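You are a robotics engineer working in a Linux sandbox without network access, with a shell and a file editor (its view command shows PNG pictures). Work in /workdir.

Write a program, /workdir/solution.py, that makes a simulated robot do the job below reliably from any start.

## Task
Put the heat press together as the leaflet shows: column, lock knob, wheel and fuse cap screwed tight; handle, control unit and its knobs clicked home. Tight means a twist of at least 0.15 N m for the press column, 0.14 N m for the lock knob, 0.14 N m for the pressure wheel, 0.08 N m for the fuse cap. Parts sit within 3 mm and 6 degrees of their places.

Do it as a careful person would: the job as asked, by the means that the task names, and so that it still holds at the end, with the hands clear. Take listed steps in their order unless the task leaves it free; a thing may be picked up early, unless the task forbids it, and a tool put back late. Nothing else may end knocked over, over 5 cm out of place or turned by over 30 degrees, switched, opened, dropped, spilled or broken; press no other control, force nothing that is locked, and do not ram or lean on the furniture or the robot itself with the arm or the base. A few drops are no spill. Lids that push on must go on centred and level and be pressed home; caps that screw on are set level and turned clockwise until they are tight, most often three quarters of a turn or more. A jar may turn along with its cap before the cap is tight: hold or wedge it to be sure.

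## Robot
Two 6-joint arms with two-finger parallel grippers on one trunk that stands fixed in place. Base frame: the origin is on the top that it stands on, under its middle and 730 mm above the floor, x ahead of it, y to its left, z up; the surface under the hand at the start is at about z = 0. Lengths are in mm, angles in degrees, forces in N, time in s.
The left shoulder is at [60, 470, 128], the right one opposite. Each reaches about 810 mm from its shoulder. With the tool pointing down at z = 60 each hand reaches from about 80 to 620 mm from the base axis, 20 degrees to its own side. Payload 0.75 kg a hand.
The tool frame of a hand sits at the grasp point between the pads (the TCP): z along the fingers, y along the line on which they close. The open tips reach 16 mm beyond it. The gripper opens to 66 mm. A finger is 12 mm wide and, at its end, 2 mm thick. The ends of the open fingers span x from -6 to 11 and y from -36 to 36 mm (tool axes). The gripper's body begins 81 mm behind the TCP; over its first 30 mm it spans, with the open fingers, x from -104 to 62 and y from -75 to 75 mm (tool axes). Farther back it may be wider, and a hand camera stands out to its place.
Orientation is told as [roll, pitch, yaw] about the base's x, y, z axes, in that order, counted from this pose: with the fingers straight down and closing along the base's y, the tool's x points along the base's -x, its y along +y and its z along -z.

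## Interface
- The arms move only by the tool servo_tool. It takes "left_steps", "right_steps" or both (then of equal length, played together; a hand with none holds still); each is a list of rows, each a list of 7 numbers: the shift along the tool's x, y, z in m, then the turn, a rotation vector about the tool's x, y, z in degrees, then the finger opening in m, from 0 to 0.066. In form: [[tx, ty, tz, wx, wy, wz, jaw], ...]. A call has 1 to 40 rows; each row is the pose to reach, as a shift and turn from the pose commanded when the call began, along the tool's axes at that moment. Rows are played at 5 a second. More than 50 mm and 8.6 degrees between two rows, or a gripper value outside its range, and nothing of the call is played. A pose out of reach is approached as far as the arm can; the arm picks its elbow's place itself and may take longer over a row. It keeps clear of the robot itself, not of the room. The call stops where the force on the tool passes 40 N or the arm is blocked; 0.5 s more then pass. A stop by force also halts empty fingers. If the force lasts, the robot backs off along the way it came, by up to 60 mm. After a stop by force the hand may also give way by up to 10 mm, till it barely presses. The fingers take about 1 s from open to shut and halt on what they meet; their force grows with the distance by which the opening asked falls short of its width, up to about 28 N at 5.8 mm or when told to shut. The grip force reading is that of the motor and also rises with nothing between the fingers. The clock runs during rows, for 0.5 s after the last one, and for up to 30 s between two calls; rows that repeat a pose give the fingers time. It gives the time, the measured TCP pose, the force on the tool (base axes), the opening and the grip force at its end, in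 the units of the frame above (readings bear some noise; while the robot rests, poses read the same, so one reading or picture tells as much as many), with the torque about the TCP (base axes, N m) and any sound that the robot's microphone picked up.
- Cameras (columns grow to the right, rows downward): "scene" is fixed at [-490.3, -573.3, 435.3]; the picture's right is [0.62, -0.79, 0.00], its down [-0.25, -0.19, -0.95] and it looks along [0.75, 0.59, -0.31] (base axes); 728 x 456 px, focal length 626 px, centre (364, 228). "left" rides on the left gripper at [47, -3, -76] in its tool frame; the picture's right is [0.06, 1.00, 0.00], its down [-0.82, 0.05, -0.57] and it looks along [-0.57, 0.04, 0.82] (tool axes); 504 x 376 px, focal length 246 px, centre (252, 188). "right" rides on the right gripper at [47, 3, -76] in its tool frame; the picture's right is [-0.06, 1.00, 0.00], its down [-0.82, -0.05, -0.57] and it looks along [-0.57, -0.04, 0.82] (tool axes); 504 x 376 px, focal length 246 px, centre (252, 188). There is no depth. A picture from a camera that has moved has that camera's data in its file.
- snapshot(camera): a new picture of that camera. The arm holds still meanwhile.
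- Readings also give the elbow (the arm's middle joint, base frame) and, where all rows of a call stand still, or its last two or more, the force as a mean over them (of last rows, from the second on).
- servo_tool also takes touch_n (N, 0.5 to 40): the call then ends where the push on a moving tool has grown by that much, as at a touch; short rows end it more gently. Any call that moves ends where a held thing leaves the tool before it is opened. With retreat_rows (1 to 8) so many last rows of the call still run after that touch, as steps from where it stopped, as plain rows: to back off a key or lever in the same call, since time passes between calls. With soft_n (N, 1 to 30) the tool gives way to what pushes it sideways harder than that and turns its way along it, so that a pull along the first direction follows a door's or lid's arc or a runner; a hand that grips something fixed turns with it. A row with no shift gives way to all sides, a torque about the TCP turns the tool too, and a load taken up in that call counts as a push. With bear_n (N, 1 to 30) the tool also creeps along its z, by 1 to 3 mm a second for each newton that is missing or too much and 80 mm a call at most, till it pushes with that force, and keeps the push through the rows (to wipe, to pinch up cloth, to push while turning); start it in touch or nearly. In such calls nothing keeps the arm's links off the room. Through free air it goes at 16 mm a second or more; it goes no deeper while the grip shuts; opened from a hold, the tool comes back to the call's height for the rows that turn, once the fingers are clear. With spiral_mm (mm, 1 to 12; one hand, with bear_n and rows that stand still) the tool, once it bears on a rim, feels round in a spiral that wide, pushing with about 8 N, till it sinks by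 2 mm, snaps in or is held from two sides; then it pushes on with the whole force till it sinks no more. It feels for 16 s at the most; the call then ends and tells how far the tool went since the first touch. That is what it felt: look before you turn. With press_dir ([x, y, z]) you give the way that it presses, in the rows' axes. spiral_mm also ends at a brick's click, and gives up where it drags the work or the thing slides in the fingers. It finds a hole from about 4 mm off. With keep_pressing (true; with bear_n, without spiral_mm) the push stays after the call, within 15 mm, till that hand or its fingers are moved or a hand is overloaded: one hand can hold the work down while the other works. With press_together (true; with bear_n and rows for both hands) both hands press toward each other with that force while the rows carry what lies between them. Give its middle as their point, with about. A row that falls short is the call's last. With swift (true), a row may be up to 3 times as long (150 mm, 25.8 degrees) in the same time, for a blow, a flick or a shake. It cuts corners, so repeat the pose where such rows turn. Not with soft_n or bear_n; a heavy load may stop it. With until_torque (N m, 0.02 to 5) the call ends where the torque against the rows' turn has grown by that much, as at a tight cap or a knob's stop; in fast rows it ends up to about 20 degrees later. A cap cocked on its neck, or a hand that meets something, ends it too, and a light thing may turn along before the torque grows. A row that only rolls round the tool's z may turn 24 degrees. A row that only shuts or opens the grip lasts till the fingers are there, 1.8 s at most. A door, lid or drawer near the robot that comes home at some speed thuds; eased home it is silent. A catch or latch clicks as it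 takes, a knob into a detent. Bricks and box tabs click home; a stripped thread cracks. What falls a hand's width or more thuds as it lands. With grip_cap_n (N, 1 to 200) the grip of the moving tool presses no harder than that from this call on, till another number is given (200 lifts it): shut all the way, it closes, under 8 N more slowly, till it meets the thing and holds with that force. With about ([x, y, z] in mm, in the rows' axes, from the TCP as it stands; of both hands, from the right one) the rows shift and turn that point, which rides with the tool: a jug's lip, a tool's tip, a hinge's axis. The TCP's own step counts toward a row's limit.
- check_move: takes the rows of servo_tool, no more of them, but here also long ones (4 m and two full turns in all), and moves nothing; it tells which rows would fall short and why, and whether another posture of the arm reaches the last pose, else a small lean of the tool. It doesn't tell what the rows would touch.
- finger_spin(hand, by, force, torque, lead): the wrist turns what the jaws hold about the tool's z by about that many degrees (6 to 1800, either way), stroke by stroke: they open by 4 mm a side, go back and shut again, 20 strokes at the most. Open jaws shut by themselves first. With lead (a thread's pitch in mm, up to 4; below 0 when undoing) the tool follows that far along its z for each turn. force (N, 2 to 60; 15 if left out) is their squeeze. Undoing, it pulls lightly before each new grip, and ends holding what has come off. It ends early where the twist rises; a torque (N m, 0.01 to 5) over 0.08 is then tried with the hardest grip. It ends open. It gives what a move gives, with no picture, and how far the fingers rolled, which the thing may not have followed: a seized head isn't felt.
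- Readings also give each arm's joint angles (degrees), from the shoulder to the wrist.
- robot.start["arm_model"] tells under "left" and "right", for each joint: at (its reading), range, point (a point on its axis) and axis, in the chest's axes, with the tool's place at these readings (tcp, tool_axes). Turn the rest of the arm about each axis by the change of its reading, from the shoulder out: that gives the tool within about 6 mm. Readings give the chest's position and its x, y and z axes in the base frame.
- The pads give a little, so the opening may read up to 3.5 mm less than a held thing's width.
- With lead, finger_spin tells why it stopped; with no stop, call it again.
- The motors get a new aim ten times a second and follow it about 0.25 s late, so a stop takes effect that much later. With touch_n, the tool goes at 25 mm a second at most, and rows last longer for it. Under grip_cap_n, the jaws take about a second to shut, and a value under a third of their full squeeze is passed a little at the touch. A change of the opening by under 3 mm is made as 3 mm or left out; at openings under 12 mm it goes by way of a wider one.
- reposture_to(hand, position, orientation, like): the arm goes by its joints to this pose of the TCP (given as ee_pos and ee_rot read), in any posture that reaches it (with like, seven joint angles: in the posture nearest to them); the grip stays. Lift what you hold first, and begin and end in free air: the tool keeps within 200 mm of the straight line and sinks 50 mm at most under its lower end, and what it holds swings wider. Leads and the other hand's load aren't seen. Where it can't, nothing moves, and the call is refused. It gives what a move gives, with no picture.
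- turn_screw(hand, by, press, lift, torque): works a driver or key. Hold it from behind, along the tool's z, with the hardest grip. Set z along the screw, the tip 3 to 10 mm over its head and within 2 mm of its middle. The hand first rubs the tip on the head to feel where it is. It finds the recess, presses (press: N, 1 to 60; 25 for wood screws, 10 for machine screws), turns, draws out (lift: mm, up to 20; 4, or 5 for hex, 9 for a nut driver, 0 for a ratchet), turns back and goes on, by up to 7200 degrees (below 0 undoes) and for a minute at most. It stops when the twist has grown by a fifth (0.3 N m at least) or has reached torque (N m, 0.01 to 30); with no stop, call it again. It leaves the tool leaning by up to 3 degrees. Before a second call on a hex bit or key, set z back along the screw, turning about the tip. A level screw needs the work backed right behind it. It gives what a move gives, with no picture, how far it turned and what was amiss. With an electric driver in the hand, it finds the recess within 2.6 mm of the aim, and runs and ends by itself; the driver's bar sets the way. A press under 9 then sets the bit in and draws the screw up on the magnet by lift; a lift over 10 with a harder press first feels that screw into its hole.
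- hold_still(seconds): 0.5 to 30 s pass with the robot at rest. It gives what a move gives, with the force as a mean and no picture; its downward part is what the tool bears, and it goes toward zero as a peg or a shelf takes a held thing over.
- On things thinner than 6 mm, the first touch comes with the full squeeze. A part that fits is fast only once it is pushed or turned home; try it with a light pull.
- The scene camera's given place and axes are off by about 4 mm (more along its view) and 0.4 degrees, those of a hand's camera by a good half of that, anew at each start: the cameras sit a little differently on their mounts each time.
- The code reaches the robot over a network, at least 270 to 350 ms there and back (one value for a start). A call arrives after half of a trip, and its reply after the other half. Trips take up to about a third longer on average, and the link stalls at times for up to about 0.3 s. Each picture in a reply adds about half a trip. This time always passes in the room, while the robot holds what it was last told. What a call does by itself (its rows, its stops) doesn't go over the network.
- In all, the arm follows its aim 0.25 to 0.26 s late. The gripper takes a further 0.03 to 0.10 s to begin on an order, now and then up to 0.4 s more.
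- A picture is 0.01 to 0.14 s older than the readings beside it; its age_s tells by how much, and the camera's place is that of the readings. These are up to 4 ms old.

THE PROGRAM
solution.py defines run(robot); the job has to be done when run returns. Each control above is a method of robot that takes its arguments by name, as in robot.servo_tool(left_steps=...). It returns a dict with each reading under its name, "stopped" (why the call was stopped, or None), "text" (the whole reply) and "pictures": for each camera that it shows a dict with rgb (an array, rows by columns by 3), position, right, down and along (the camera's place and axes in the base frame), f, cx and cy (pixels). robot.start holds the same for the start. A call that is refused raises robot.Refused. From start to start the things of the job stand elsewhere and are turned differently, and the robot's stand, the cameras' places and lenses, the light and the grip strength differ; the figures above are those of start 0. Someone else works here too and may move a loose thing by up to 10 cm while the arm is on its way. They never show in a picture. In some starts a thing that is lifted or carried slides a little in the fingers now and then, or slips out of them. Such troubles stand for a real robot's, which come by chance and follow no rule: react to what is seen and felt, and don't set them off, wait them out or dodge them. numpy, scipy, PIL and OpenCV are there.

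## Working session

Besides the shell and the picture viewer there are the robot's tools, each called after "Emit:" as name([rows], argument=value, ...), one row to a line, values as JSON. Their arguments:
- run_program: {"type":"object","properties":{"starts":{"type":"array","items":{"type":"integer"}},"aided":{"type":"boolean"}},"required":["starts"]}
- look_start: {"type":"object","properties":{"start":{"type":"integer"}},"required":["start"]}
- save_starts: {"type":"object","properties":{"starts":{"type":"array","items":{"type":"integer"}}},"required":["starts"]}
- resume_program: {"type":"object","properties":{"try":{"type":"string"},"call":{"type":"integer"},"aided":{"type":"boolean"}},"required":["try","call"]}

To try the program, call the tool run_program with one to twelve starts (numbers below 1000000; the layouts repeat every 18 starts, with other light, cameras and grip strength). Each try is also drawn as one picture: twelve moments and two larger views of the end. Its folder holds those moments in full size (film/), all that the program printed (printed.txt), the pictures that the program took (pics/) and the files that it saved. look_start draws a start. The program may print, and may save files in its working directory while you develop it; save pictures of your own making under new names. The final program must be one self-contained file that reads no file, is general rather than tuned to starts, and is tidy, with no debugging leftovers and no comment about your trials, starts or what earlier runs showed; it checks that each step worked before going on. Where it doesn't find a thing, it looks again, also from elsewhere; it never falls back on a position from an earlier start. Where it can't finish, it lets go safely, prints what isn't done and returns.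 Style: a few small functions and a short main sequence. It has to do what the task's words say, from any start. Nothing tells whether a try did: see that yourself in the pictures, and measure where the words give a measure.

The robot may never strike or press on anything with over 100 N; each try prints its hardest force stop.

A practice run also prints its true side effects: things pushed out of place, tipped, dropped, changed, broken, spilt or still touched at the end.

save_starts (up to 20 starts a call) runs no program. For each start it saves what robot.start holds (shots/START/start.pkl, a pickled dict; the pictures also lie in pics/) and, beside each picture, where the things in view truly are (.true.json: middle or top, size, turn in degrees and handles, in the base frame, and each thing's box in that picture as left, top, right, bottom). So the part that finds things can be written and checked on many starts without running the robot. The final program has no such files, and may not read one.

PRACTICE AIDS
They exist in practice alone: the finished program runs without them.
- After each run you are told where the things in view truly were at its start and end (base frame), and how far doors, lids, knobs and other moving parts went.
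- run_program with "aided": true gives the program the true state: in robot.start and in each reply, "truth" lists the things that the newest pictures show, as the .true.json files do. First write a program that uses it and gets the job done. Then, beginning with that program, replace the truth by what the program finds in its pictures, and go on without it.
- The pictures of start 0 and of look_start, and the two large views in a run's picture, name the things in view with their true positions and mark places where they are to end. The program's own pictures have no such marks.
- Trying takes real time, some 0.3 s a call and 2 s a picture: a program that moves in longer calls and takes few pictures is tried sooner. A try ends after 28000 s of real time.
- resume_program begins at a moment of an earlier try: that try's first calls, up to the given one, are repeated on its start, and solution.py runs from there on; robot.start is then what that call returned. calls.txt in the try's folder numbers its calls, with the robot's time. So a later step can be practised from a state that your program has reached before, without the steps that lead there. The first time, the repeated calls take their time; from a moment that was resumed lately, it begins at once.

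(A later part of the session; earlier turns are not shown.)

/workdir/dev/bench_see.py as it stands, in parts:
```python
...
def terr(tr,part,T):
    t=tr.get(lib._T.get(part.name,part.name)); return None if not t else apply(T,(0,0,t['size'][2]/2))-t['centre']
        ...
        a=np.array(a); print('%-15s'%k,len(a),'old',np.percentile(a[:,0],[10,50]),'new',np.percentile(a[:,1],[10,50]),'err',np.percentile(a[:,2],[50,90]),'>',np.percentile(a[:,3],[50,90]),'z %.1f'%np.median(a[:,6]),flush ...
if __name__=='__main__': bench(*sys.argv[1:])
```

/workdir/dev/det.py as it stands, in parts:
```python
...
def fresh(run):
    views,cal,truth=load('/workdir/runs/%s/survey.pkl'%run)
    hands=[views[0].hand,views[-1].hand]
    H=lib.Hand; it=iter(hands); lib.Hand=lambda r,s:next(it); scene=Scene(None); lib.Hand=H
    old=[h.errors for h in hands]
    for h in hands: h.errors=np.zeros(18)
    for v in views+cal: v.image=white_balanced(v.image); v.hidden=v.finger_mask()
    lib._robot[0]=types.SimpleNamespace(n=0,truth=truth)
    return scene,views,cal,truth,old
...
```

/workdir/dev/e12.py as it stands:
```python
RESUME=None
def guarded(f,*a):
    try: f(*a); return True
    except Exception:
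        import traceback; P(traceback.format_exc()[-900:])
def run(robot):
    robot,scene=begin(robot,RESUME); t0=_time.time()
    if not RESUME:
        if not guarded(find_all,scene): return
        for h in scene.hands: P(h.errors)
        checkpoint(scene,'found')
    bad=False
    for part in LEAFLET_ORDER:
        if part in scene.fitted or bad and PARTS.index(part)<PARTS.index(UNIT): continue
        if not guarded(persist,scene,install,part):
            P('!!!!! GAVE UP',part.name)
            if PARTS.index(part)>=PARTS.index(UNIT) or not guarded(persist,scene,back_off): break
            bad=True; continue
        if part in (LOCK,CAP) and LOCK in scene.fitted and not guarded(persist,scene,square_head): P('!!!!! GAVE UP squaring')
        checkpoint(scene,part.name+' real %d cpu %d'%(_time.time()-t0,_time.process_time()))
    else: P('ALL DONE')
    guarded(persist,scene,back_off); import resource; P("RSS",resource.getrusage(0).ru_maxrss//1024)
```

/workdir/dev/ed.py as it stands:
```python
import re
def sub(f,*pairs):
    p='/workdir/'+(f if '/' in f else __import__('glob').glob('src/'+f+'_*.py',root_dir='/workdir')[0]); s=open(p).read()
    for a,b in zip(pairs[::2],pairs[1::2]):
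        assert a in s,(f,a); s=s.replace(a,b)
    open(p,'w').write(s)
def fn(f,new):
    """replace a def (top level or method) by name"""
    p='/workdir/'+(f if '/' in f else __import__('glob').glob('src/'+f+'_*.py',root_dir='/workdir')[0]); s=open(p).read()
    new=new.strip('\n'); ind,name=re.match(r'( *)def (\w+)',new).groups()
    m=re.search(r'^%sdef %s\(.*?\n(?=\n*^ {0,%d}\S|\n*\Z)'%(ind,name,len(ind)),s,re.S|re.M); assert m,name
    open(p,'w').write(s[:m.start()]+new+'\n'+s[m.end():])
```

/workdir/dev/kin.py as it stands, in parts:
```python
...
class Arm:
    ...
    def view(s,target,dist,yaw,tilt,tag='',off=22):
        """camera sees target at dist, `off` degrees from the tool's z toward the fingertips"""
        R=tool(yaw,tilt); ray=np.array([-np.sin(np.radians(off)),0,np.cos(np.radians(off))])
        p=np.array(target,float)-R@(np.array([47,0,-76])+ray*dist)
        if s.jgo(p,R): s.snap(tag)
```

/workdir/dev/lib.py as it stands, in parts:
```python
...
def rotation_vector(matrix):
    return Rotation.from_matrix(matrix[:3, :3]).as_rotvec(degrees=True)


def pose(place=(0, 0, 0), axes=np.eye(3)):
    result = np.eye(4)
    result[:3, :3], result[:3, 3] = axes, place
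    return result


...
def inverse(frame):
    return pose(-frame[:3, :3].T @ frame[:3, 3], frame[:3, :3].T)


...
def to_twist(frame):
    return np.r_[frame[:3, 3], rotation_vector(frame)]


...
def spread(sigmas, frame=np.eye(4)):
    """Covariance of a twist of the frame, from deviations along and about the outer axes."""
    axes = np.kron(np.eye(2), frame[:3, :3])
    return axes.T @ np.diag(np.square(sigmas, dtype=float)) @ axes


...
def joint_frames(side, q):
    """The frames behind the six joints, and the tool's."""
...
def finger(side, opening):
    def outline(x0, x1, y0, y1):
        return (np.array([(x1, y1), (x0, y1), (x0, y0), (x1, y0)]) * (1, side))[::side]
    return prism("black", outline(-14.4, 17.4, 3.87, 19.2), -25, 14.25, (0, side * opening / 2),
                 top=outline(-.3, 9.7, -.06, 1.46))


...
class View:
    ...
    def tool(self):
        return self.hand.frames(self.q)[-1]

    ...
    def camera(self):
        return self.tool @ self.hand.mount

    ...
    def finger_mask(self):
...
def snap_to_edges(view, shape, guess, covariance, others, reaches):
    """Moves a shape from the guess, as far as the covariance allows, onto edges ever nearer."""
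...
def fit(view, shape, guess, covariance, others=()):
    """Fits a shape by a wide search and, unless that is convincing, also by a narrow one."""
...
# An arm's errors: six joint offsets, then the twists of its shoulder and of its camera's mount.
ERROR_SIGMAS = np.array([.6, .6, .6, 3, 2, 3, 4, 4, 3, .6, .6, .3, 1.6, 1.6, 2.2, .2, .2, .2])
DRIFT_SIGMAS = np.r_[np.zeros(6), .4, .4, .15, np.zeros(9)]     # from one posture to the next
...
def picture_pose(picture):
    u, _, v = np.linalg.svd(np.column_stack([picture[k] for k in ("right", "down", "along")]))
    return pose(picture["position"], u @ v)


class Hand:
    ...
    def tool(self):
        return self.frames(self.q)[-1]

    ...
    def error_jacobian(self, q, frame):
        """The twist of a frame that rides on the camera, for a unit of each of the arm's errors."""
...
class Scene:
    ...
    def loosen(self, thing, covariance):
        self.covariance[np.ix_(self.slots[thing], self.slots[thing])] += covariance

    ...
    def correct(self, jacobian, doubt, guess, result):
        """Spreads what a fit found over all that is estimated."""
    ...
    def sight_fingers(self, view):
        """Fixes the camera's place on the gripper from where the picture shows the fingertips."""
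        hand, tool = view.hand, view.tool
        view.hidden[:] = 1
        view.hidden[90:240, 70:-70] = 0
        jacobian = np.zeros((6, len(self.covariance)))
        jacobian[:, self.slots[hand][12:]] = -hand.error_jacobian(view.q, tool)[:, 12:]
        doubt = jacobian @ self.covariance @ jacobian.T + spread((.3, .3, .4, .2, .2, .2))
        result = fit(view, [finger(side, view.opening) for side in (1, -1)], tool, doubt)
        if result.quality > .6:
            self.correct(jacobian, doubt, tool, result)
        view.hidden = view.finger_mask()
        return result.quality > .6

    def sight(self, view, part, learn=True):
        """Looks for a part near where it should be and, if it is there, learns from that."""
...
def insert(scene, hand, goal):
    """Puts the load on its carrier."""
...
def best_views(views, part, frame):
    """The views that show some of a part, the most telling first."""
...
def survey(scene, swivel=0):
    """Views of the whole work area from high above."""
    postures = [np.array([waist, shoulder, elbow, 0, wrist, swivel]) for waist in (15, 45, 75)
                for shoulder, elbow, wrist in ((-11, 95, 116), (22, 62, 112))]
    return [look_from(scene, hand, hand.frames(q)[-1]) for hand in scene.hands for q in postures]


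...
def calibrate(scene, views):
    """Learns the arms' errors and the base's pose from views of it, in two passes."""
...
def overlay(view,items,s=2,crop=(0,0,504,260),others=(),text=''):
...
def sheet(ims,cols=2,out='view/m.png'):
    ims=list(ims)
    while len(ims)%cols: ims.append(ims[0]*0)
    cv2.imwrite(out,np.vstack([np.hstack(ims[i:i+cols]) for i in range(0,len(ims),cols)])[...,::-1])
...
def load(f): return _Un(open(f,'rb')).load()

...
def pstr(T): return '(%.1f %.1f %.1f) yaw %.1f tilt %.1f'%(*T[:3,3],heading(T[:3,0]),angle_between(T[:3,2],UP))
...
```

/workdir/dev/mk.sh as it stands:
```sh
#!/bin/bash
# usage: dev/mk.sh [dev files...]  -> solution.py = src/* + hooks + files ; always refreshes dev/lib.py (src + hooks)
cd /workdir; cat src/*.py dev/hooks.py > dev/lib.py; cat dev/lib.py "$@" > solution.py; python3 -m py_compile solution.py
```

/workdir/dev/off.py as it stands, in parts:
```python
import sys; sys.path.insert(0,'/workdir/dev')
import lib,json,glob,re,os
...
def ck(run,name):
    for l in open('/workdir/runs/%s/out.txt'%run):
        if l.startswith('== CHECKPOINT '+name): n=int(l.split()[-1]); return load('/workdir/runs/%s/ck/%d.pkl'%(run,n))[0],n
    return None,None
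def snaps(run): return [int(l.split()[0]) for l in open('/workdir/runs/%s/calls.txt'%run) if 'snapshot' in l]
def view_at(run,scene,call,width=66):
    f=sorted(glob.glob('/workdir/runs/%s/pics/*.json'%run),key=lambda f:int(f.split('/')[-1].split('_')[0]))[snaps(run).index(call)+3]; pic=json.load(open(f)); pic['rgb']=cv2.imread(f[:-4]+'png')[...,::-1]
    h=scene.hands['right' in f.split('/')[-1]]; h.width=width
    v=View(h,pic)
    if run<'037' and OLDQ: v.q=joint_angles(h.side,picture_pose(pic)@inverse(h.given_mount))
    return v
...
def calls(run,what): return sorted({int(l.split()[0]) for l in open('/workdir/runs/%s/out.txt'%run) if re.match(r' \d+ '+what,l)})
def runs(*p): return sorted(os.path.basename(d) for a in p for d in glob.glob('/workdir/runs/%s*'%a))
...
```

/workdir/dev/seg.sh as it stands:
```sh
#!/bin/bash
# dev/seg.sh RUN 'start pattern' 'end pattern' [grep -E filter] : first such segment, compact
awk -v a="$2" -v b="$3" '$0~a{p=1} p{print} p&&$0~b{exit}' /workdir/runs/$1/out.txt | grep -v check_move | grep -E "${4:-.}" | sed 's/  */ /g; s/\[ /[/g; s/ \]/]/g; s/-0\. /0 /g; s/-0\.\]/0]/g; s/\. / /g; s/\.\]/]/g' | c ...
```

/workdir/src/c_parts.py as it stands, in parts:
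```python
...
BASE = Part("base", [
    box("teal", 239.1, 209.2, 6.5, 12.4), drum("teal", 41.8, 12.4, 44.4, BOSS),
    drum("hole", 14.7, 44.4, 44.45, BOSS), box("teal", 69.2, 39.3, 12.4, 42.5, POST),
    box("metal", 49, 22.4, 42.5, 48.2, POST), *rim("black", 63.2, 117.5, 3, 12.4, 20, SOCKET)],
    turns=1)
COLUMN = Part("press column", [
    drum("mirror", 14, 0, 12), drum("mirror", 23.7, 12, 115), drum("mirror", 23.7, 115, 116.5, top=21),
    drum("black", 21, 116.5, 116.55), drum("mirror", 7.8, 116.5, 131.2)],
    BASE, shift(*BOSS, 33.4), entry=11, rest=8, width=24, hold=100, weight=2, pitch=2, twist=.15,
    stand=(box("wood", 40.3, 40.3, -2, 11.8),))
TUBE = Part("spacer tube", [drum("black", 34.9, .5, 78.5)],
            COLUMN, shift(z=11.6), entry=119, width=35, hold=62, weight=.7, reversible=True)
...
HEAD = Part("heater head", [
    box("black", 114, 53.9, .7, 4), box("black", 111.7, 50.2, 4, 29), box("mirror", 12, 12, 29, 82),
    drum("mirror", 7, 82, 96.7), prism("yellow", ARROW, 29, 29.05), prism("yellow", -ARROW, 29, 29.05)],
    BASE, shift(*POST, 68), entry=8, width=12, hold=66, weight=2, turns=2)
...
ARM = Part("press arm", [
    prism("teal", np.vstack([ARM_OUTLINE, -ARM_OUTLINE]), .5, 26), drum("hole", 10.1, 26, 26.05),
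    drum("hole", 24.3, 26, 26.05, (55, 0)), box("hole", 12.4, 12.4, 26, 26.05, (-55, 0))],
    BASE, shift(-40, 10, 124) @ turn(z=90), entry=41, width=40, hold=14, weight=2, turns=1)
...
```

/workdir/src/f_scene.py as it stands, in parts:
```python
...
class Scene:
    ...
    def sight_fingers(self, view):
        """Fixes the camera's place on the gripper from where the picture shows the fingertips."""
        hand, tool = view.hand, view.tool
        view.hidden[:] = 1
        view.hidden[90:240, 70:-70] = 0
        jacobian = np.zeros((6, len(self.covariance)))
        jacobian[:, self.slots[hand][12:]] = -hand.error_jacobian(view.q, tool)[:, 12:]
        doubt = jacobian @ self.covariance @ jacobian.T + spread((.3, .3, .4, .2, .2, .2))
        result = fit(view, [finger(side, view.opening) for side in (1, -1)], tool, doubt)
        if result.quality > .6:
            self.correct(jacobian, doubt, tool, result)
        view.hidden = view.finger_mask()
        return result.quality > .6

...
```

View /workdir/view/m.png

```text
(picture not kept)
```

```bash
cd /workdir && cat > dev/cal.py <<'EOF'
# offline replay of the calibration from runs/*/survey.pkl
import sys; sys.path.insert(0,'/workdir/dev')
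from off import *
def fresh(run):
    a,b,tr=load('runs/%s/survey.pkl'%run); views=a+b
    sc=load('runs/%s/ck/%d.pkl'%(run,snaps(run)[0]-1))[0]
    for v in views: v.hand=sc.hands[v.hand.side=='right']; v.hidden=v.finger_mask()
    for h in sc.hands: sc.loosen(h,11*np.diag(DRIFT_SIGMAS**2))
    return sc,views,tr
def report(run,sc,views,ok):
    o=[]
    for h in sc.hands:
        Q=[sc.sight(v,BASE,learn=False).quality for v in best_views(views,BASE,sc.poses[BASE]) if v.hand is h]
        o.append('q %.2f/%.2f chi %4.1f z%5.1f m%s'%(min(Q),np.mean(Q),((h.errors/ERROR_SIGMAS)**2).sum(),h.errors[8],h.errors[12:].round(1)))
    print(run,ok,' | '.join(o),flush=True)
if __name__=='__main__':
    for run in runs(*sys.argv[1:]):
        if os.path.exists('runs/%s/survey.pkl'%run):
            sc,views,tr=fresh(run); report(run,sc,views,calibrate(sc,views))
EOF
cat > /tmp/c1.py <<'EOF'
import sys; sys.path.insert(0,'/workdir/dev')
from cal import *
run='037_start48'; sc,views,tr=fresh(run)
f0=lib.fit
def f(view,shape,guess,cov,others=()):
    r=f0(view,shape,guess,cov,others)
    if len(shape)==2: print('fingers',view.hand.side,view.opening,'q%.2f'%r.quality,r.count,to_twist(inverse(guess)@r.pose))
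    return r
lib.fit=f
lib.seen=lambda sc,v,p,g,r,w=0: v.hand.side=='left' and print('  base',views.index(v),'q%.2f'%r.quality,to_twist(inverse(g)@r.pose).round(1),v.hand.errors[[3,4,5,8,12,13,14]].round(1))
print([to_twist(h.given_mount) for h in sc.hands])
report(run,sc,views,calibrate(sc,views))
EOF
python3 /tmp/c1.py
```

```text
[array([ 47.73,  -2.54, -76.19, -28.09, -26.38,  83.61]), array([ 47.29,   2.22, -76.18, -26.87, -28.46,  90.14])]
fingers left 66.0 q0.64 130 [-0.47  3.78 -1.61 -0.31  0.12  0.77]
fingers left 66.0 q0.75 130 [ 0.44  0.54 -1.27 -0.2   0.17  0.56]
fingers right 66.0 q0.97 124 [ 0.84 -2.72 -3.65  0.11  0.09 -0.37]
fingers right 66.0 q0.95 124 [ 0.01 -0.16 -0.14  0.05  0.09 -0.26]
fingers right 66.0 q0.94 124 [ 0.05 -0.11 -0.13  0.04  0.1  -0.21]
fingers left 66.0 q0.71 130 [-0.05  0.04  0.17 -0.03  0.09  0.35]
  base 19 q0.64 [  6.4 -22.  -18.6  -4.4   1.8   3.8] [ 4.2  0.  -0.2  2.6 -4.2 -2.   1.7]
  base 21 q0.66 [-7.2 -0.5  0.8  0.2 -0.   0.4] [ 4.6 -0.8  1.5  7.6 -4.4 -1.9  1.3]
fingers left 66.0 q0.83 128 [ 0.47  0.4  -1.1  -0.12  0.08  0.38]
fingers left 66.0 q0.88 127 [ 0.15  0.14 -0.5  -0.08  0.06  0.34]
fingers right 66.0 q0.98 125 [ 0.01  0.01 -0.05 -0.04  0.04 -0.11]
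fingers right 66.0 q0.96 125 [-0.01 -0.05  0.03  0.02  0.05 -0.12]
fingers right 66.0 q0.94 125 [ 0.03 -0.05 -0.06  0.03  0.06 -0.13]
fingers left 66.0 q0.75 129 [-0.04 -0.03  0.1  -0.04  0.07  0.26]
  base 21 q0.88 [-2.2 -1.1 -3.3  0.6 -0.2  0.3] [ 4.4 -0.3  1.   8.3 -5.  -2.3  2.6]
  base 19 q0.49 [ 5.4  2.8  0.5 -0.5 -0.1 -0.4] [ 4.4 -0.2  1.   8.2 -5.  -2.3  2.6]
  base 18 q0.50 [ 5.   4.1 -0.7  0.2 -0.6 -0.1] [ 3.6 -0.3  2.2  9.1 -5.1 -2.1  2.2]
  base 20 q0.92 [ 1.1 -0.5 -2.7 -0.9 -0.3 -0. ] [ 4.1 -0.5  1.5  8.9 -5.  -2.1  2.2]
  base 17 q0.32 [-2.   1.4  2.7  0.2 -0.2 -0.1] [ 4.1 -0.5  1.4  9.  -5.  -2.1  2.2]
  base 4 q0.84 [-2.3 -5.5  4.3 -0.3  0.6 -0. ] [ 4.2 -0.4  0.3  8.4 -5.  -2.   2.3]
  base 5 q0.47 [ 3.2 -1.5  0.2 -0.4  0.2 -0.1] [ 4.2 -0.4  0.3  8.4 -5.  -2.   2.3]
  base 2 q0.56 [-0.6 -3.8  4.1 -0.1  0.2 -0. ] [ 4.1 -0.3  0.1  7.6 -5.  -2.   2.1]
  base 3 q0.70 [-0.5 -1.1 -1.8 -0.1  0.2  0.1] [ 4.2 -0.2  0.1  7.5 -4.9 -2.   2. ]
fingers left 66.0 q0.88 128 [ 0.57  0.82 -0.81 -0.13  0.17  0.42]
fingers left 66.0 q0.87 125 [ 0.09  0.07 -0.26  0.    0.09  0.26]
fingers right 66.0 q0.98 125 [-0.37  0.12 -0.12 -0.09 -0.08 -0.06]
fingers right 66.0 q0.96 124 [-0.02 -0.05  0.04 -0.   -0.03 -0.07]
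fingers right 66.0 q0.94 125 [ 0.03 -0.05 -0.06  0.02  0.01 -0.08]
fingers left 66.0 q0.75 128 [-0.01 -0.02  0.11  0.02  0.09  0.17]
  base 21 q0.89 [-1.7 -2.8 -1.2  0.3 -0.4  0.4] [ 3.9 -0.2 -0.   7.6 -6.  -2.2  3. ]
  base 18 q0.71 [ 3.6  3.5 -0.7  0.1  0.1 -0. ] [ 3.2 -0.   1.   9.7 -6.2 -2.   2.8]
  base 19 q0.66 [ 4.3  0.5 -3.4 -0.5 -0.  -0.2] [ 4.2 -0.5  0.5 13.2 -6.1 -1.9  2.6]
  base 20 q0.95 [-0.3 -0.4 -1.1 -0.5 -0.2 -0.1] [ 4.2 -0.6  0.2 12.6 -5.9 -2.   2.6]
  base 17 q0.36 [-2.4  3.1  2.7 -0.3 -0.1 -0.1] [ 4.2 -0.6  0.2 12.6 -5.9 -2.   2.6]
  base 4 q0.87 [ 0.6 -2.2  4.9 -0.2  0.4 -0.1] [ 4.3 -0.5 -0.1 11.3 -5.9 -1.8  2.6]
  base 5 q0.44 [ 3.4 -1.8  0.4 -0.5  0.2 -0.1] [ 4.3 -0.5 -0.1 11.3 -5.9 -1.8  2.6]
  base 2 q0.49 [ 0.  -4.1  4.5 -0.1  0.2 -0.1] [ 4.3 -0.5 -0.1 11.3 -5.9 -1.8  2.6]
037_start48 True q 0.36/0.70 chi 96.2 z 11.3 m[-5.9 -1.8  2.6  0.2  1.2 -0.8] | q 0.60/0.79 chi 28.4 z  0.1 m[ 3.2 -1.9  3.6 -0.4 -0.2  0.5]
```

```bash
cd /workdir && cat > /tmp/c2.py <<'EOF'
import sys; sys.path.insert(0,'/workdir/dev')
from cal import *
from scipy.optimize import least_squares
run=sys.argv[1]; sc,views,tr=fresh(run); calibrate(sc,views)
S=snaps(run); F=sorted(glob.glob('/workdir/runs/%s/pics/*.json'%run),key=lambda f:int(f.split('/')[-1].split('_')[0]))[3:]
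B=sc.poses[BASE]
for h in sc.hands:
    obs=[]
    for v in best_views(views,BASE,B):
        if v.hand is h:
            r=fit(v,BASE.shape,B,spread((5,5,5,1.5,1.5,1.5))); r=fit(v,BASE.shape,r.pose,spread((3,3,3,1,1,1)))
            i=views.index(v); pic=json.load(open(F[i])); pp=picture_pose(pic); rp=joint_frames(h.side,v.q)[-1]@h.given_mount
            print(h.side,i,'q%.2f'%r.quality,r.count,to_twist(inverse(B)@r.pose).round(1),'pic-read',(pp-rp)[:3,3].round(1),rotation_vector(pp[:3,:3]@rp[:3,:3].T).round(2),'f',v.focal,v.q.round())
            if r.quality>.75: obs.append((v,inverse(v.camera)@r.pose))
    def res(e):
        h.errors=e
        return np.r_[np.concatenate([to_twist(inverse(B)@v.camera@T)/(.5,.5,.8,.2,.2,.15) for v,T in obs]),e/ERROR_SIGMAS/3]
    s=least_squares(res,h.errors); print(s.x.round(1),'rms',np.sqrt((s.fun[:-18]**2).mean()))
EOF
python3 /tmp/c2.py 037_start48
```

```text
left 21 q0.88 417 [-1.  -0.8 -1.4  0.7 -0.7 -0.1] pic-read [-0.   0.7  0.1] [ 0.01 -0.07  0.02] f 246.4 [ 77.  27.  66. -19.  77. 159.]
left 18 q0.93 431 [ 0.4  0.5 -1.1 -0.4  0.5  0.1] pic-read [-1.   0.  -0.3] [-0.04  0.09  0.  ] f 246.4 [ 72.  24.  67. -17.  81. -59.]
left 19 q0.72 423 [ 0.5  0.4 -0.4 -0.1  0.8  0.1] pic-read [-1.   0.5  0. ] [ 0.03 -0.07  0.  ] f 246.4 [  53.   25.   66.   13.   76. -153.]
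left 20 q0.94 422 [-0.2  0.3 -1.  -0.6 -0.3 -0.1] pic-read [ 0.1 -0.1  0.1] [-0.06 -0.02  0.02] f 246.4 [55. 31. 55. 16. 91. 62.]
left 17 q0.94 360 [-2.2  3.2  2.7 -0.9 -0.2  0.1] pic-read [-0.5 -0.7  0.6] [-0.07  0.04 -0.01] f 246.4 [63. 12. 87. -0. 66. -0.]
left 4 q0.91 268 [ 2.3 -1.5  4.4 -0.9  0.4 -0.2] pic-read [-1.  -0.3  0. ] [-0.02  0.02  0.05] f 246.4 [ 75. -11.  95.   0. 116.  -0.]
left 5 q0.95 366 [ 4.2 -1.9  0.8 -1.9  0.5  0. ] pic-read [-0.7 -0.4 -0.1] [-0.12  0.05  0.03] f 246.4 [ 75.  22.  61.  -0. 112.   0.]
left 2 q0.80 190 [-1.8 -5.7  4.  -1.3 -0.  -0. ] pic-read [-0.8 -0.3  0.3] [-0.08 -0.04 -0.01] f 246.4 [ 44. -11.  95.   0. 116.  -0.]
[-0.9 -1.7  0.8  4.2 -0.5  0.8  5.6 -8.5 -8.2  0.   0.   0.2 -1.1  1.  -7.6 -0.3 -0.  -0. ] rms 0.9667033660298285
right 12 q0.90 396 [-0.1 -0.4 -0.8 -0.1 -0.1 -0.1] pic-read [-1.   0.2  0. ] [ 0.01 -0.02 -0.05] f 246.4 [61.  6. 95. -0. 64. -1.]
right 16 q0.73 387 [-0.1 -0.2 -0.2  0.3  0.5  0. ] pic-read [-0.3 -1.  -0.1] [-0.04  0.07 -0.02] f 246.4 [  47.   21.   75.   19.   74. -160.]
right 15 q0.80 464 [-0.2 -0.2  0.5  0.6 -0.2  0.2] pic-read [-0.9 -0.9  0.1] [ 0.03 -0.   -0.02] f 246.4 [ 70.  24.  66. -16.  87. -60.]
right 13 q0.84 298 [ 0.4  0.4 -0.3 -0.   0.1 -0.1] pic-read [-0.1  0.2  0.2] [ 0.   -0.05 -0.06] f 246.4 [52. 17. 79. 17. 78. 57.]
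right 14 q0.90 394 [-0.1 -0.3  0.5  0.1 -0.5 -0.1] pic-read [ 0.3 -0.7  0.5] [ 0.02  0.03 -0.09] f 246.4 [ 73.  18.  77. -13.  72. 155.]
right 10 q0.74 293 [-0.  -0.3  1.   0.2  0.1  0.2] pic-read [-1.1 -0.5 -0. ] [-0.02 -0.04 -0.06] f 246.4 [ 75. -11.  95.  -0. 116.  -0.]
right 8 q0.78 146 [-0.1 -0.2 -1.3 -1.3 -0.   0.6] pic-read [-0.7 -0.1  0.1] [-0.04 -0.06 -0.08] f 246.4 [ 45. -11.  95.  -0. 116.  -1.]
right 9 q0.78 216 [ 0.2  0.   0.6 -0.   0.8  0. ] pic-read [-0.7  0.   0.1] [ 0.01 -0.04 -0.  ] f 246.4 [ 45.  22.  62.   0. 112.   0.]
right 11 q0.94 465 [ 0.2  0.7  0.8  0.3 -0.5  0.1] pic-read [-0.8 -0.1  0. ] [ 0.07 -0.04 -0.04] f 246.4 [ 75.  22.  61.   0. 113.   0.]
[ -0.1   1.5  -0.3  -0.5  -2.2  -2.4  -7.2 -10.5  -0.6   0.4  -1.   -0.    3.2  -0.4   2.5  -0.2   0.1   0. ] rms 1.4104487998931292
```

```bash
cd /workdir && cat > /tmp/e8.py <<'EOF'
import sys; sys.path.insert(0,'/workdir/dev')
from ed import *
sub('f','''        result = fit(view, [finger(side, view.opening) for side in (1, -1)], tool, doubt)
        if result.quality > .6:
            self.correct(jacobian, doubt, tool, result)
        view.hidden = view.finger_mask()
        return result.quality > .6
''','''        fingers = [finger(side, view.opening) for side in (1, -1)]
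        result = max((fit(view, fingers, pose(depth * view.camera[:3, 2]) @ tool, doubt) for depth in (0, -5, 5)),
                     key=lambda each: each.quality)
        if result.quality > .75:
            self.correct(jacobian, doubt, tool, result)
        view.hidden = view.finger_mask()
''')
sub('e','1.6, 1.6, 2.2, .2, .2, .2]','1.8, 1.8, 3.2, .2, .2, .2]')
EOF
python3 /tmp/e8.py; dev/mk.sh dev/e12.py; python3 dev/cal.py 037_start3 037_start4 > /tmp/o1 & python3 dev/cal.py 037_start5; wait; cat /tmp/o1
```

```text
037_start50 True q 0.71/0.85 chi 19.3 z -3.4 m[-2.7 -3.5 -2.4 -0.2  0.2 -0.2] | q 0.82/0.88 chi 12.5 z -3.1 m[-0.4 -1.8 -2.9 -0.3 -0.2 -0.1]
037_start51 True q 0.77/0.86 chi  8.8 z -2.9 m[ 0.2 -0.1 -3.  -0.4 -0.2 -0.1] | q 0.80/0.90 chi  8.8 z -3.3 m[-1.7 -1.9  3.7 -0.1  0.1  0.2]
037_start52 True q 0.59/0.80 chi  8.1 z -1.4 m[-1.4 -0.1  4.3  0.1 -0.1  0. ] | q 0.73/0.89 chi 20.2 z -5.1 m[ 0.1 -2.1 -2.7 -0.1 -0.1  0.3]
037_start53 True q 0.79/0.88 chi 10.2 z -3.5 m[-0.1 -0.  -1.8 -0.1  0.2  0. ] | q 0.77/0.83 chi  8.5 z -0.9 m[ 1.7  0.3 -1.9 -0.3 -0.2  0.1]
037_start38 True q 0.83/0.90 chi 11.0 z -2.2 m[ 0.1  3.1  1.5 -0.   0.2 -0.1] | q 0.74/0.88 chi 15.1 z -3.8 m[-0.4 -1.5 -1.4 -0.2 -0.1  0.2]
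037_start43 True q 0.80/0.89 chi 14.7 z -3.3 m[ 1.6 -0.3 -1.6 -0.2 -0.2 -0.3] | q 0.62/0.84 chi 10.1 z -3.4 m[-1.5 -3.  -0.2  0.  -0.2  0. ]
037_start45 True q 0.77/0.88 chi  9.8 z -2.5 m[ 0.9 -0.4 -0.5 -0.2  0.1 -0.2] | q 0.61/0.84 chi 15.1 z -5.0 m[-0.9 -1.5 -6.1 -0.1 -0.   0.1]
037_start46 True q 0.80/0.87 chi 22.4 z -4.3 m[ 1.5 -2.4  3.1 -0.1 -0.1 -0.1] | q 0.37/0.75 chi 11.1 z -3.3 m[ 0.6 -1.9  0.6 -0.1  0.1  0.2]
037_start48 True q 0.38/0.69 chi 86.8 z 11.1 m[-5.6 -1.9  2.7  0.3  1.1 -0.8] | q 0.60/0.79 chi 27.6 z  0.5 m[ 3.2 -1.9  3.6 -0.4 -0.2  0.5]
037_start49 True q 0.81/0.90 chi 14.4 z -4.8 m[-1.6 -0.1  3.   0.   0.5  0. ] | q 0.56/0.84 chi 12.8 z -4.0 m[-0.9  2.3  2.7 -0.4  0.1 -0.2]
```

```bash
cd /workdir && cat > /tmp/c3.py <<'EOF'
import sys; sys.path.insert(0,'/workdir/dev')
from cal import *
run='037_start48'; sc,views,tr=fresh(run); ims=[]
for i in (4,8):
    v=views[i]; v.hidden[:]=1; v.hidden[90:240,70:-70]=0; F=[finger(s,66) for s in (1,-1)]; tool=v.tool; J=v.hand.error_jacobian(v.q,tool)[:,12:]
    R=[]
    for d in product((-4,0,4),repeat=3):
        r=fit(v,F,tool@pose(d),spread((3,3,3,1.5,1.5,1.5))); R.append(r)
    R.sort(key=lambda r:-r.quality)
    for r in R[:3]: t=to_twist(inverse(tool)@r.pose); print(i,'q%.2f'%r.quality,t,'mount',-np.linalg.solve(J,t))
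    ims+=[overlay(v,[(F,tool)],2,(60,100,444,250)),overlay(v,[(F,R[0].pose)],2,(60,100,444,250))]
sheet(ims)
for run in runs('037'):
    sc=load('runs/%s/ck/%d.pkl'%(run,snaps(run)[0]-1))[0]; print(run,[to_twist(h.given_mount).round(1).tolist() for h in sc.hands])
EOF
python3 /tmp/c3.py
```

```text
4 q0.86 [ 0.33  4.65 -3.99  0.77  0.19  1.69] mount [-7.08 -2.63  3.26 -0.24  1.59 -0.95]
4 q0.85 [ 0.32  4.63 -3.96  0.74  0.2   1.67] mount [-7.01 -2.63  3.23 -0.24  1.55 -0.95]
4 q0.85 [ 0.32  4.64 -3.97  0.75  0.2   1.68] mount [-7.02 -2.64  3.24 -0.25  1.56 -0.95]
8 q0.99 [ 0.88 -2.81 -3.74 -0.17  0.19 -0.55] mount [ 3.52 -1.88  3.45 -0.2  -0.45  0.36]
8 q0.99 [ 0.87 -2.82 -3.73 -0.19  0.17 -0.56] mount [ 3.57 -1.86  3.44 -0.19 -0.47  0.35]
8 q0.99 [ 0.87 -2.81 -3.73 -0.19  0.18 -0.56] mount [ 3.55 -1.86  3.44 -0.19 -0.46  0.35]
037_start38 [[48.0, -2.1, -76.4, -28.0, -26.6, 83.6], [47.7, 2.4, -76.5, -26.8, -28.5, 90.1]]
037_start43 [[47.3, -3.6, -75.8, -28.0, -26.4, 83.7], [46.5, 2.5, -76.0, -26.8, -28.5, 90.3]]
037_start45 [[47.5, -2.4, -76.1, -28.2, -26.5, 83.6], [47.8, 2.3, -76.4, -27.0, -28.5, 90.2]]
037_start46 [[47.8, -3.4, -76.2, -28.1, -26.5, 83.7], [46.8, 2.1, -76.3, -26.9, -28.6, 90.3]]
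037_start48 [[47.7, -2.5, -76.2, -28.1, -26.4, 83.6], [47.3, 2.2, -76.2, -26.9, -28.5, 90.1]]
037_start49 [[47.8, -2.0, -76.6, -28.0, -26.6, 83.7], [47.8, 2.2, -76.5, -26.8, -28.6, 90.2]]
037_start50 [[46.0, -2.5, -76.6, -28.1, -26.4, 83.6], [46.8, 3.5, -76.6, -26.9, -28.5, 90.1]]
037_start51 [[46.6, -1.9, -76.2, -28.0, -26.4, 83.6], [47.5, 3.5, -76.3, -26.8, -28.5, 90.2]]
037_start52 [[47.0, -2.5, -76.6, -28.1, -26.4, 83.6], [47.9, 2.8, -76.3, -26.9, -28.6, 90.1]]
037_start53 [[47.6, -2.7, -76.4, -28.1, -26.4, 83.7], [47.2, 2.0, -76.5, -26.9, -28.5, 90.2]]
```

View /workdir/view/m.png

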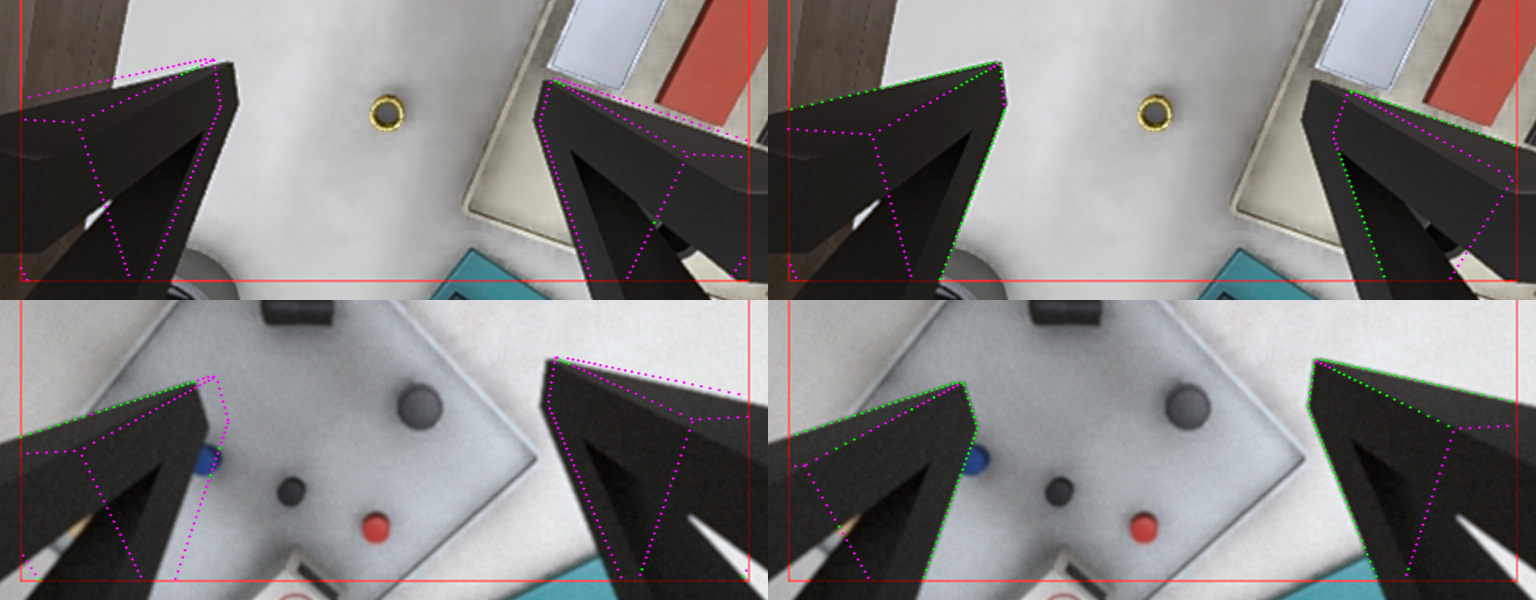

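```bash
cd /workdir && cat > /tmp/c3.py <<'EOF'
import sys; sys.path.insert(0,'/workdir/dev')
from cal import *
run='037_start48'; sc,views,tr=fresh(run); ims=[]
for i in (0,4,20):
    v=views[i]; v.hidden[:]=1; v.hidden[90:240,70:-70]=0; F=[finger(s,66) for s in (1,-1)]; tool=v.tool; J=v.hand.error_jacobian(v.q,tool)[:,12:]
    doubt=J@np.diag(ERROR_SIGMAS[12:]**2)@J.T+spread((.3, .3, .4, .2, .2, .2))
    for d in (0,4,8):
      for re_ in ((None, 8, 5, 3, 2, 1.5),(8,5,3,2,1.5)):
        r=snap_to_edges(v,F,pose(d*v.camera[:3,2])@tool,doubt,(),re_); t=to_twist(inverse(tool)@r.pose); print(i,d,re_[0],'q%.2f'%r.quality,'mount',-np.linalg.solve(J,t))
EOF
python3 /tmp/c3.py
```

```text
0 0 None q0.65 mount [-4.28 -2.01  1.99 -0.12  0.18 -0.94]
0 0 8 q0.65 mount [ 0.41 -0.16 -3.09 -0.03 -0.11  0.58]
0 4 None q0.75 mount [-1.45  1.48 -8.56  0.    0.1   0.05]
0 4 8 q0.75 mount [-1.45  1.48 -8.56  0.    0.1   0.05]
0 8 None q0.75 mount [-1.44  1.48 -8.58  0.    0.1   0.06]
0 8 8 q0.75 mount [-1.44  1.48 -8.58  0.    0.1   0.06]
4 0 None q0.77 mount [-4.52 -2.24  2.86 -0.08  0.21 -0.99]
4 0 8 q0.78 mount [ 1.79 -1.52  1.26 -0.1  -0.24  0.96]
4 4 None q0.75 mount [-1.44  1.45 -8.56 -0.01  0.1   0.07]
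4 4 8 q0.75 mount [-1.44  1.45 -8.56 -0.01  0.09  0.07]
4 8 None q0.75 mount [-1.43  1.46 -8.57 -0.01  0.09  0.07]
4 8 8 q0.75 mount [-1.43  1.46 -8.57 -0.01  0.09  0.07]
20 0 None q0.79 mount [ 1.83 -1.47  1.24 -0.08 -0.24  0.99]
20 0 8 q0.79 mount [ 1.84 -1.47  1.24 -0.08 -0.24  0.99]
20 4 None q0.74 mount [-1.4   1.52 -8.69 -0.01  0.07  0.06]
20 4 8 q0.74 mount [-1.4   1.52 -8.69 -0.01  0.07  0.06]
20 8 None q0.74 mount [-1.4   1.52 -8.72 -0.02  0.07  0.06]
20 8 8 q0.74 mount [-1.4   1.52 -8.72 -0.02  0.07  0.06]
```

```bash
cd /workdir && sed -i 's/v.hidden\[90:240,70:-70\]/v.hidden[90:215,100:-100]/; s/(0,4,20)/(4,20)/' /tmp/c3.py && python3 /tmp/c3.py | grep None
```

```text
4 0 None q0.64 mount [-4.1  -1.64  2.37 -0.03  0.04 -0.5 ]
4 4 None q0.99 mount [-1.3   1.42 -8.52 -0.03  0.03  0.06]
4 8 None q0.99 mount [-1.3   1.42 -8.54 -0.03  0.03  0.06]
20 0 None q0.78 mount [ 1.64 -1.33  1.16 -0.04 -0.16  0.88]
20 4 None q0.99 mount [-1.28  1.52 -8.67 -0.01  0.02  0.03]
20 8 None q0.99 mount [-1.29  1.53 -8.7  -0.01  0.02  0.03]
```

```bash
cd /workdir && sed -i 's/view.hidden\[90:240, 70:-70\] = 0/view.hidden[90:215, 100:-100] = 0/; s/if result.quality > .75:/if result.quality > .8:/' src/f_scene.py && dev/mk.sh dev/e12.py; python3 dev/cal.py 037 > /tmp/o1 & python3 dev/cal.py 036 | cut -c1-200; wait; cat /tmp/o1
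```

```text
036_start36 True q 0.85/0.92 chi 18.8 z -2.6 m[ 0.7 -0.3 -4.9 -0.4 -0.1  0. ] | q 0.49/0.82 chi 12.7 z -1.8 m[ 0.6 -1.9 -0.2 -0.2  0.   0.4]
036_start37 True q 0.78/0.91 chi 15.2 z -4.9 m[ 0.7  1.2 -5.5 -0.3  0.3 -0.1] | q 0.81/0.86 chi  7.6 z -3.1 m[ 0.4  1.4  0.8 -0.2  0.  -0.1]
036_start39 True q 0.81/0.89 chi 12.6 z -1.6 m[ 2.3 -1.2  1.6 -0.2  0.  -0.1] | q 0.82/0.89 chi 13.9 z -4.3 m[ 2.6  0.3  1.1 -0.2 -0.3 -0.1]
036_start40 True q 0.73/0.92 chi 12.2 z -5.0 m[ 1.  -2.1  0.5 -0.   0.1 -0.2] | q 0.37/0.75 chi  5.4 z -1.7 m[-0.9 -1.8 -1.5  0.1 -0.   0.1]
036_start41 True q 0.84/0.89 chi  9.0 z -3.5 m[-1.7  1.2 -3.5 -0.2 -0.   0.1] | q 0.59/0.80 chi 10.1 z -1.7 m[-0.9 -1.1  4.8 -0.  -0.2  0.2]
036_start42 True q 0.66/0.85 chi  6.1 z -1.7 m[ 1.1  1.7  5.2 -0.1  0.1  0.1] | q 0.51/0.82 chi  7.8 z -2.9 m[-1.  -0.7 -0.5 -0.3 -0.1  0.1]
036_start44 True q 0.68/0.84 chi 10.3 z -2.4 m[-1.8 -0.5 -2.6 -0.1  0.2 -0. ] | q 0.63/0.85 chi  5.6 z -2.9 m[-0.4 -2.1  2.9  0.1  0.2 -0. ]
036_start47 True q 0.81/0.88 chi 12.6 z -1.8 m[ 2.3 -0.4 -1.  -0.2  0.1 -0.1] | q 0.68/0.84 chi 16.2 z -2.3 m[-0.1 -1.8 -0.5 -0.4  0.   0. ]
037_start38 True q 0.83/0.90 chi 10.9 z -2.2 m[ 0.1  3.1  1.5 -0.   0.2 -0.1] | q 0.75/0.88 chi 15.2 z -3.9 m[-0.5 -1.5 -1.4 -0.2 -0.1  0.2]
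037_start43 True q 0.80/0.89 chi 15.0 z -3.4 m[ 1.7 -0.3 -1.6 -0.2 -0.2 -0.3] | q 0.62/0.84 chi 10.1 z -3.4 m[-1.5 -3.  -0.2 -0.  -0.1  0. ]
037_start45 True q 0.77/0.88 chi  9.1 z -2.2 m[ 0.9 -0.5 -0.6 -0.2  0.1 -0.2] | q 0.61/0.84 chi 15.3 z -5.0 m[-0.9 -1.5 -6.1 -0.1 -0.   0.1]
037_start46 True q 0.80/0.87 chi 22.6 z -4.3 m[ 1.5 -2.4  3.1 -0.1 -0.1 -0.1] | q 0.37/0.75 chi 11.2 z -3.2 m[ 0.6 -2.   0.6 -0.1  0.1  0.2]
037_start48 True q 0.72/0.90 chi 20.5 z -4.2 m[-1.4  1.2 -8.4 -0.2  0.   0. ] | q 0.62/0.79 chi 21.6 z -1.7 m[ 3.1 -1.9  3.5 -0.4 -0.1  0.4]
037_start49 True q 0.82/0.90 chi 14.0 z -4.8 m[-1.5 -0.2  3.1  0.   0.4  0. ] | q 0.57/0.84 chi 13.0 z -4.0 m[-0.9  2.2  2.7 -0.4  0.1 -0.2]
037_start50 True q 0.72/0.85 chi 19.3 z -3.5 m[-2.6 -3.5 -2.4 -0.2  0.2 -0.2] | q 0.84/0.88 chi 12.6 z -3.1 m[-0.5 -1.8 -2.9 -0.3 -0.1 -0.1]
037_start51 True q 0.78/0.86 chi  9.1 z -2.9 m[ 0.2 -0.1 -3.  -0.4 -0.2 -0.1] | q 0.80/0.90 chi  9.1 z -3.3 m[-1.7 -2.   3.6 -0.1  0.1  0.2]
037_start52 True q 0.59/0.80 chi  8.0 z -1.3 m[-1.3 -0.1  4.3  0.1 -0.1  0. ] | q 0.74/0.89 chi 20.3 z -5.1 m[ 0.1 -2.1 -2.7 -0.1 -0.1  0.3]
037_start53 True q 0.79/0.88 chi  9.9 z -3.4 m[-0.  -0.1 -1.8 -0.1  0.2  0. ] | q 0.75/0.83 chi  8.3 z -0.9 m[ 1.6  0.3 -1.9 -0.3 -0.2  0.1]
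```

```bash
cd /workdir && dev/seg.sh 037_start46 '^##### press arm' 'peck 3' '.' 150 | head -60
```

```text
##### press arm left cost 67 lean 20 True
 615 see press arm q0.98 n191 d[0.5 -0.2 0.3 0 0.3 0] err [-11.3 -1 0.5] tilt 0/0.2
 settle 1.4 1.5 0.5
 622 see press arm q0.98 n237 d[0.6 -0.5 0.5 0 0.1 0] err [-11.3 -0.9 0.6] tilt 0/0.2
 at grasp [0.13 -0.04 0.22 0.44 0.06 0.2]
 width 39.6
 625 load press arm q0.88 n211 d[0.1 0 0.2 -0.3 0.2 0.4] err [-11.6 -0.7 0.8] tilt 1/0.6
 627 load press arm q0.98 n212 d[0.1 0 0 0 0 0] err [-9.3 -2.3 1.5] tilt 0/0.4
 627 see base q0.98 n112 d[-0.2 -0.4 -0.3 0 0 0] err [-8.4 -1.5 -0.4] tilt 0/0.1
 settle 2.7 2.3 1.1 1.0 0.4 0.6 0.3
 639 load press arm q0.96 n219 d[0 0 0 0.1 0 0] err [-9.2 -2 1] tilt 1/0.7
 dipped to 34.0/36.6 [1.66 -0.7 33.98]
 641 load press arm q0.96 n223 d[0.1 0 0 0 0 0] err [-9.9 -2.4 1.2] tilt 1/0.6
 peck 0 stuck at 28.3 [-0.03 -1.01 28.13] [13.1 -23.3 2.3]
 642 load press arm q0.96 n223 d[0 0 0 0 0 0] err [-9.9 -2.4 1.2] tilt 1/0.6
 642 see base q0.95 n163 d[0 0 -0.2 0.1 0 0] err [-8.4 -1.5 -0.4] tilt 0/0.1
 settle 1.8 1.5 0.9 0.5 1.0 1.0 0.5 1.3
 658 load press arm q0.97 n220 d[0.2 0 0 0 -1 -0.1] err [-9.9 -1.9 1.8] tilt 1/0.7
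 dipped to 25.3/22.6 [0.81 -0.65 25.34]
 peck 0 stuck at 25.3 [0.82 -0.7 24.71] [-6.7 11.3 -1.5]
 661 load press arm q0.95 n219 d[0 0 0 0 0 0] err [-9.8 -2 1.4] tilt 1/0.7
 661 see base q0.96 n159 d[0.1 -0.1 0 0.1 0 0.1] err [-8.4 -1.5 -0.4] tilt 0/0.1
 settle 2.7 1.4 0.4 1.1 0.6 0.6 0.4 0.8
 673 load press arm q0.93 n211 d[0.7 0 0.1 0 -3.7 -0.1] err [-9.9 -1.7 0.8] tilt 4/4.2
 dipped to 24.7/20.9 [1.49 0.17 24.74]
 peck 1 stuck at 24.7 [0.94 -0.49 20.76] [-9.8 15.5 -1.7]
 677 load press arm q0.95 n207 d[-0.1 0 0 0 0 0] err [-10.3 -1.1 0.5] tilt 4/3.9
 677 see base q0.98 n129 d[0.1 -0.1 -0.4 0.1 0.1 0] err [-8.4 -1.5 -0.4] tilt 0/0.1
 settle 3.5 1.9 1.2 1.4 2.3 0.7 1.6 1.1
 694 load press arm q0.89 n210 d[0.8 0.1 0 0.4 -3.9 -0.3] err [-9.3 -1.9 1.2] tilt 2/1.7
 dipped to 26.7/20.3 [2.02 1.02 26.66]
 peck 2 stuck at 26.7 [2.13 1.46 25.15] [-4.6 9.9 0.2]
 698 load press arm q0.89 n213 d[0.1 0.1 0 0.3 -0.7 -0.1] err [-10.6 -1.7 1.4] tilt 2/1.9
 698 see base q0.94 n88 d[0.1 0 -0.2 0.1 0.1 0.1] err [-8.4 -1.5 -0.4] tilt 0/0.1
 settle 3.6 3.4 3.8 4.1 4.1 5.7 5.4 5.1
 711 load press arm q0.56 n223 d[1.3 0 0 0 -6.3 0] err [-10.6 -1.9 1.3] tilt 6/6.1
 dipped to 35.8/22.3 [5.55 2.65 28.19]
 peck 3 stuck at 28.7 [6.08 1.44 32.37] [-5.1 14 -2.5]
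```

```bash
cd /workdir && sed -i 's/for depth in (0, -5, 5)),/for depth in range(-8, 9, 4)),/' src/f_scene.py; cat > /tmp/a1.py <<'EOF'
import sys; sys.path.insert(0,'/workdir/dev')
from off import *
ims=[]
for run in ('037_start46','037_start51','037_start43'):
    C=calls(run,'load press arm')
    for c in (C[1],C[4]):
        sc,tr,_=load('runs/%s/ck/%d.pkl'%(run,c-1)); v=view_at(run,sc,c,39.6); h=v.hand
        ims.append(overlay(v,[(ARM.shape,v.tool@h.grasp)]+[(p.shape,sc.poses[p]) for p in (COLUMN,HEAD,TUBE)],1.9,(130,0,374,376),text='%s %d'%(run,c)))
        from bench_see import terr
        print(run,c,v.q.round(),[terr(tr,p,sc.poses[p]).round(1) for p in (BASE,COLUMN,HEAD)],terr(tr,ARM,v.tool@h.grasp).round(1),pstr(sc.poses[COLUMN]))
sheet([ims[i] for i in (0,1,2,3)],4)
EOF
python3 /tmp/a1.py
```

```text
037_start46 627 [ 61.  36.  44. -14.  92.  65.] [array([-8.6, -1.5, -0.4]), array([-8.7, -0.9,  0.2]), array([-8.4, -1. , -0.1])] [-9.2 -2.3  1.5] (299.1 6.2 33.2) yaw -51.0 tilt 0.2
037_start46 642 [ 62.  35.  51. -14.  87.  67.] [array([-8.4, -1.5, -0.4]), array([-8.6, -0.9,  0.2]), array([-8.4, -1. , -0.1])] [-9.9 -2.4  1.2] (299.3 6.2 33.2) yaw -51.0 tilt 0.2
037_start51 481 [ 71.  44.  35. -38.  92.  74.] [array([ 0.8,  0.6, -0.5]), array([ 0.5,  0.9, -0.5]), array([ 0.9,  0.3, -1. ])] [-1.1  1.4 -0.3] (413.4 -24.2 32.5) yaw -55.8 tilt 0.1
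037_start51 498 [ 72.  43.  43. -38.  87.  78.] [array([ 0.8,  0.6, -0.5]), array([ 0.5,  0.9, -0.5]), array([-0.1,  0.3, -1. ])] [-0.8  1.4  0.1] (413.4 -24.2 32.5) yaw -55.8 tilt 0.1
037_start43 898 [ 55.  30.  52.   3.  87. -18.] [array([ 1.1, -4.7, -0.6]), array([ 0.7, -4.9, -0.5]), array([ 0.4, -4.6, -0.1])] [ 0.4 -3.6  1.2] (371.6 -25.8 32.5) yaw -60.6 tilt 0.1
037_start43 910 [ 55.  29.  59.   3.  81. -18.] [array([ 1.1, -4.7, -0.6]), array([ 0.7, -4.9, -0.5]), array([ 0.4, -4.6, -0.1])] [ 0.4 -3.4  0.3] (371.6 -25.8 32.5) yaw -60.6 tilt 0.1
```

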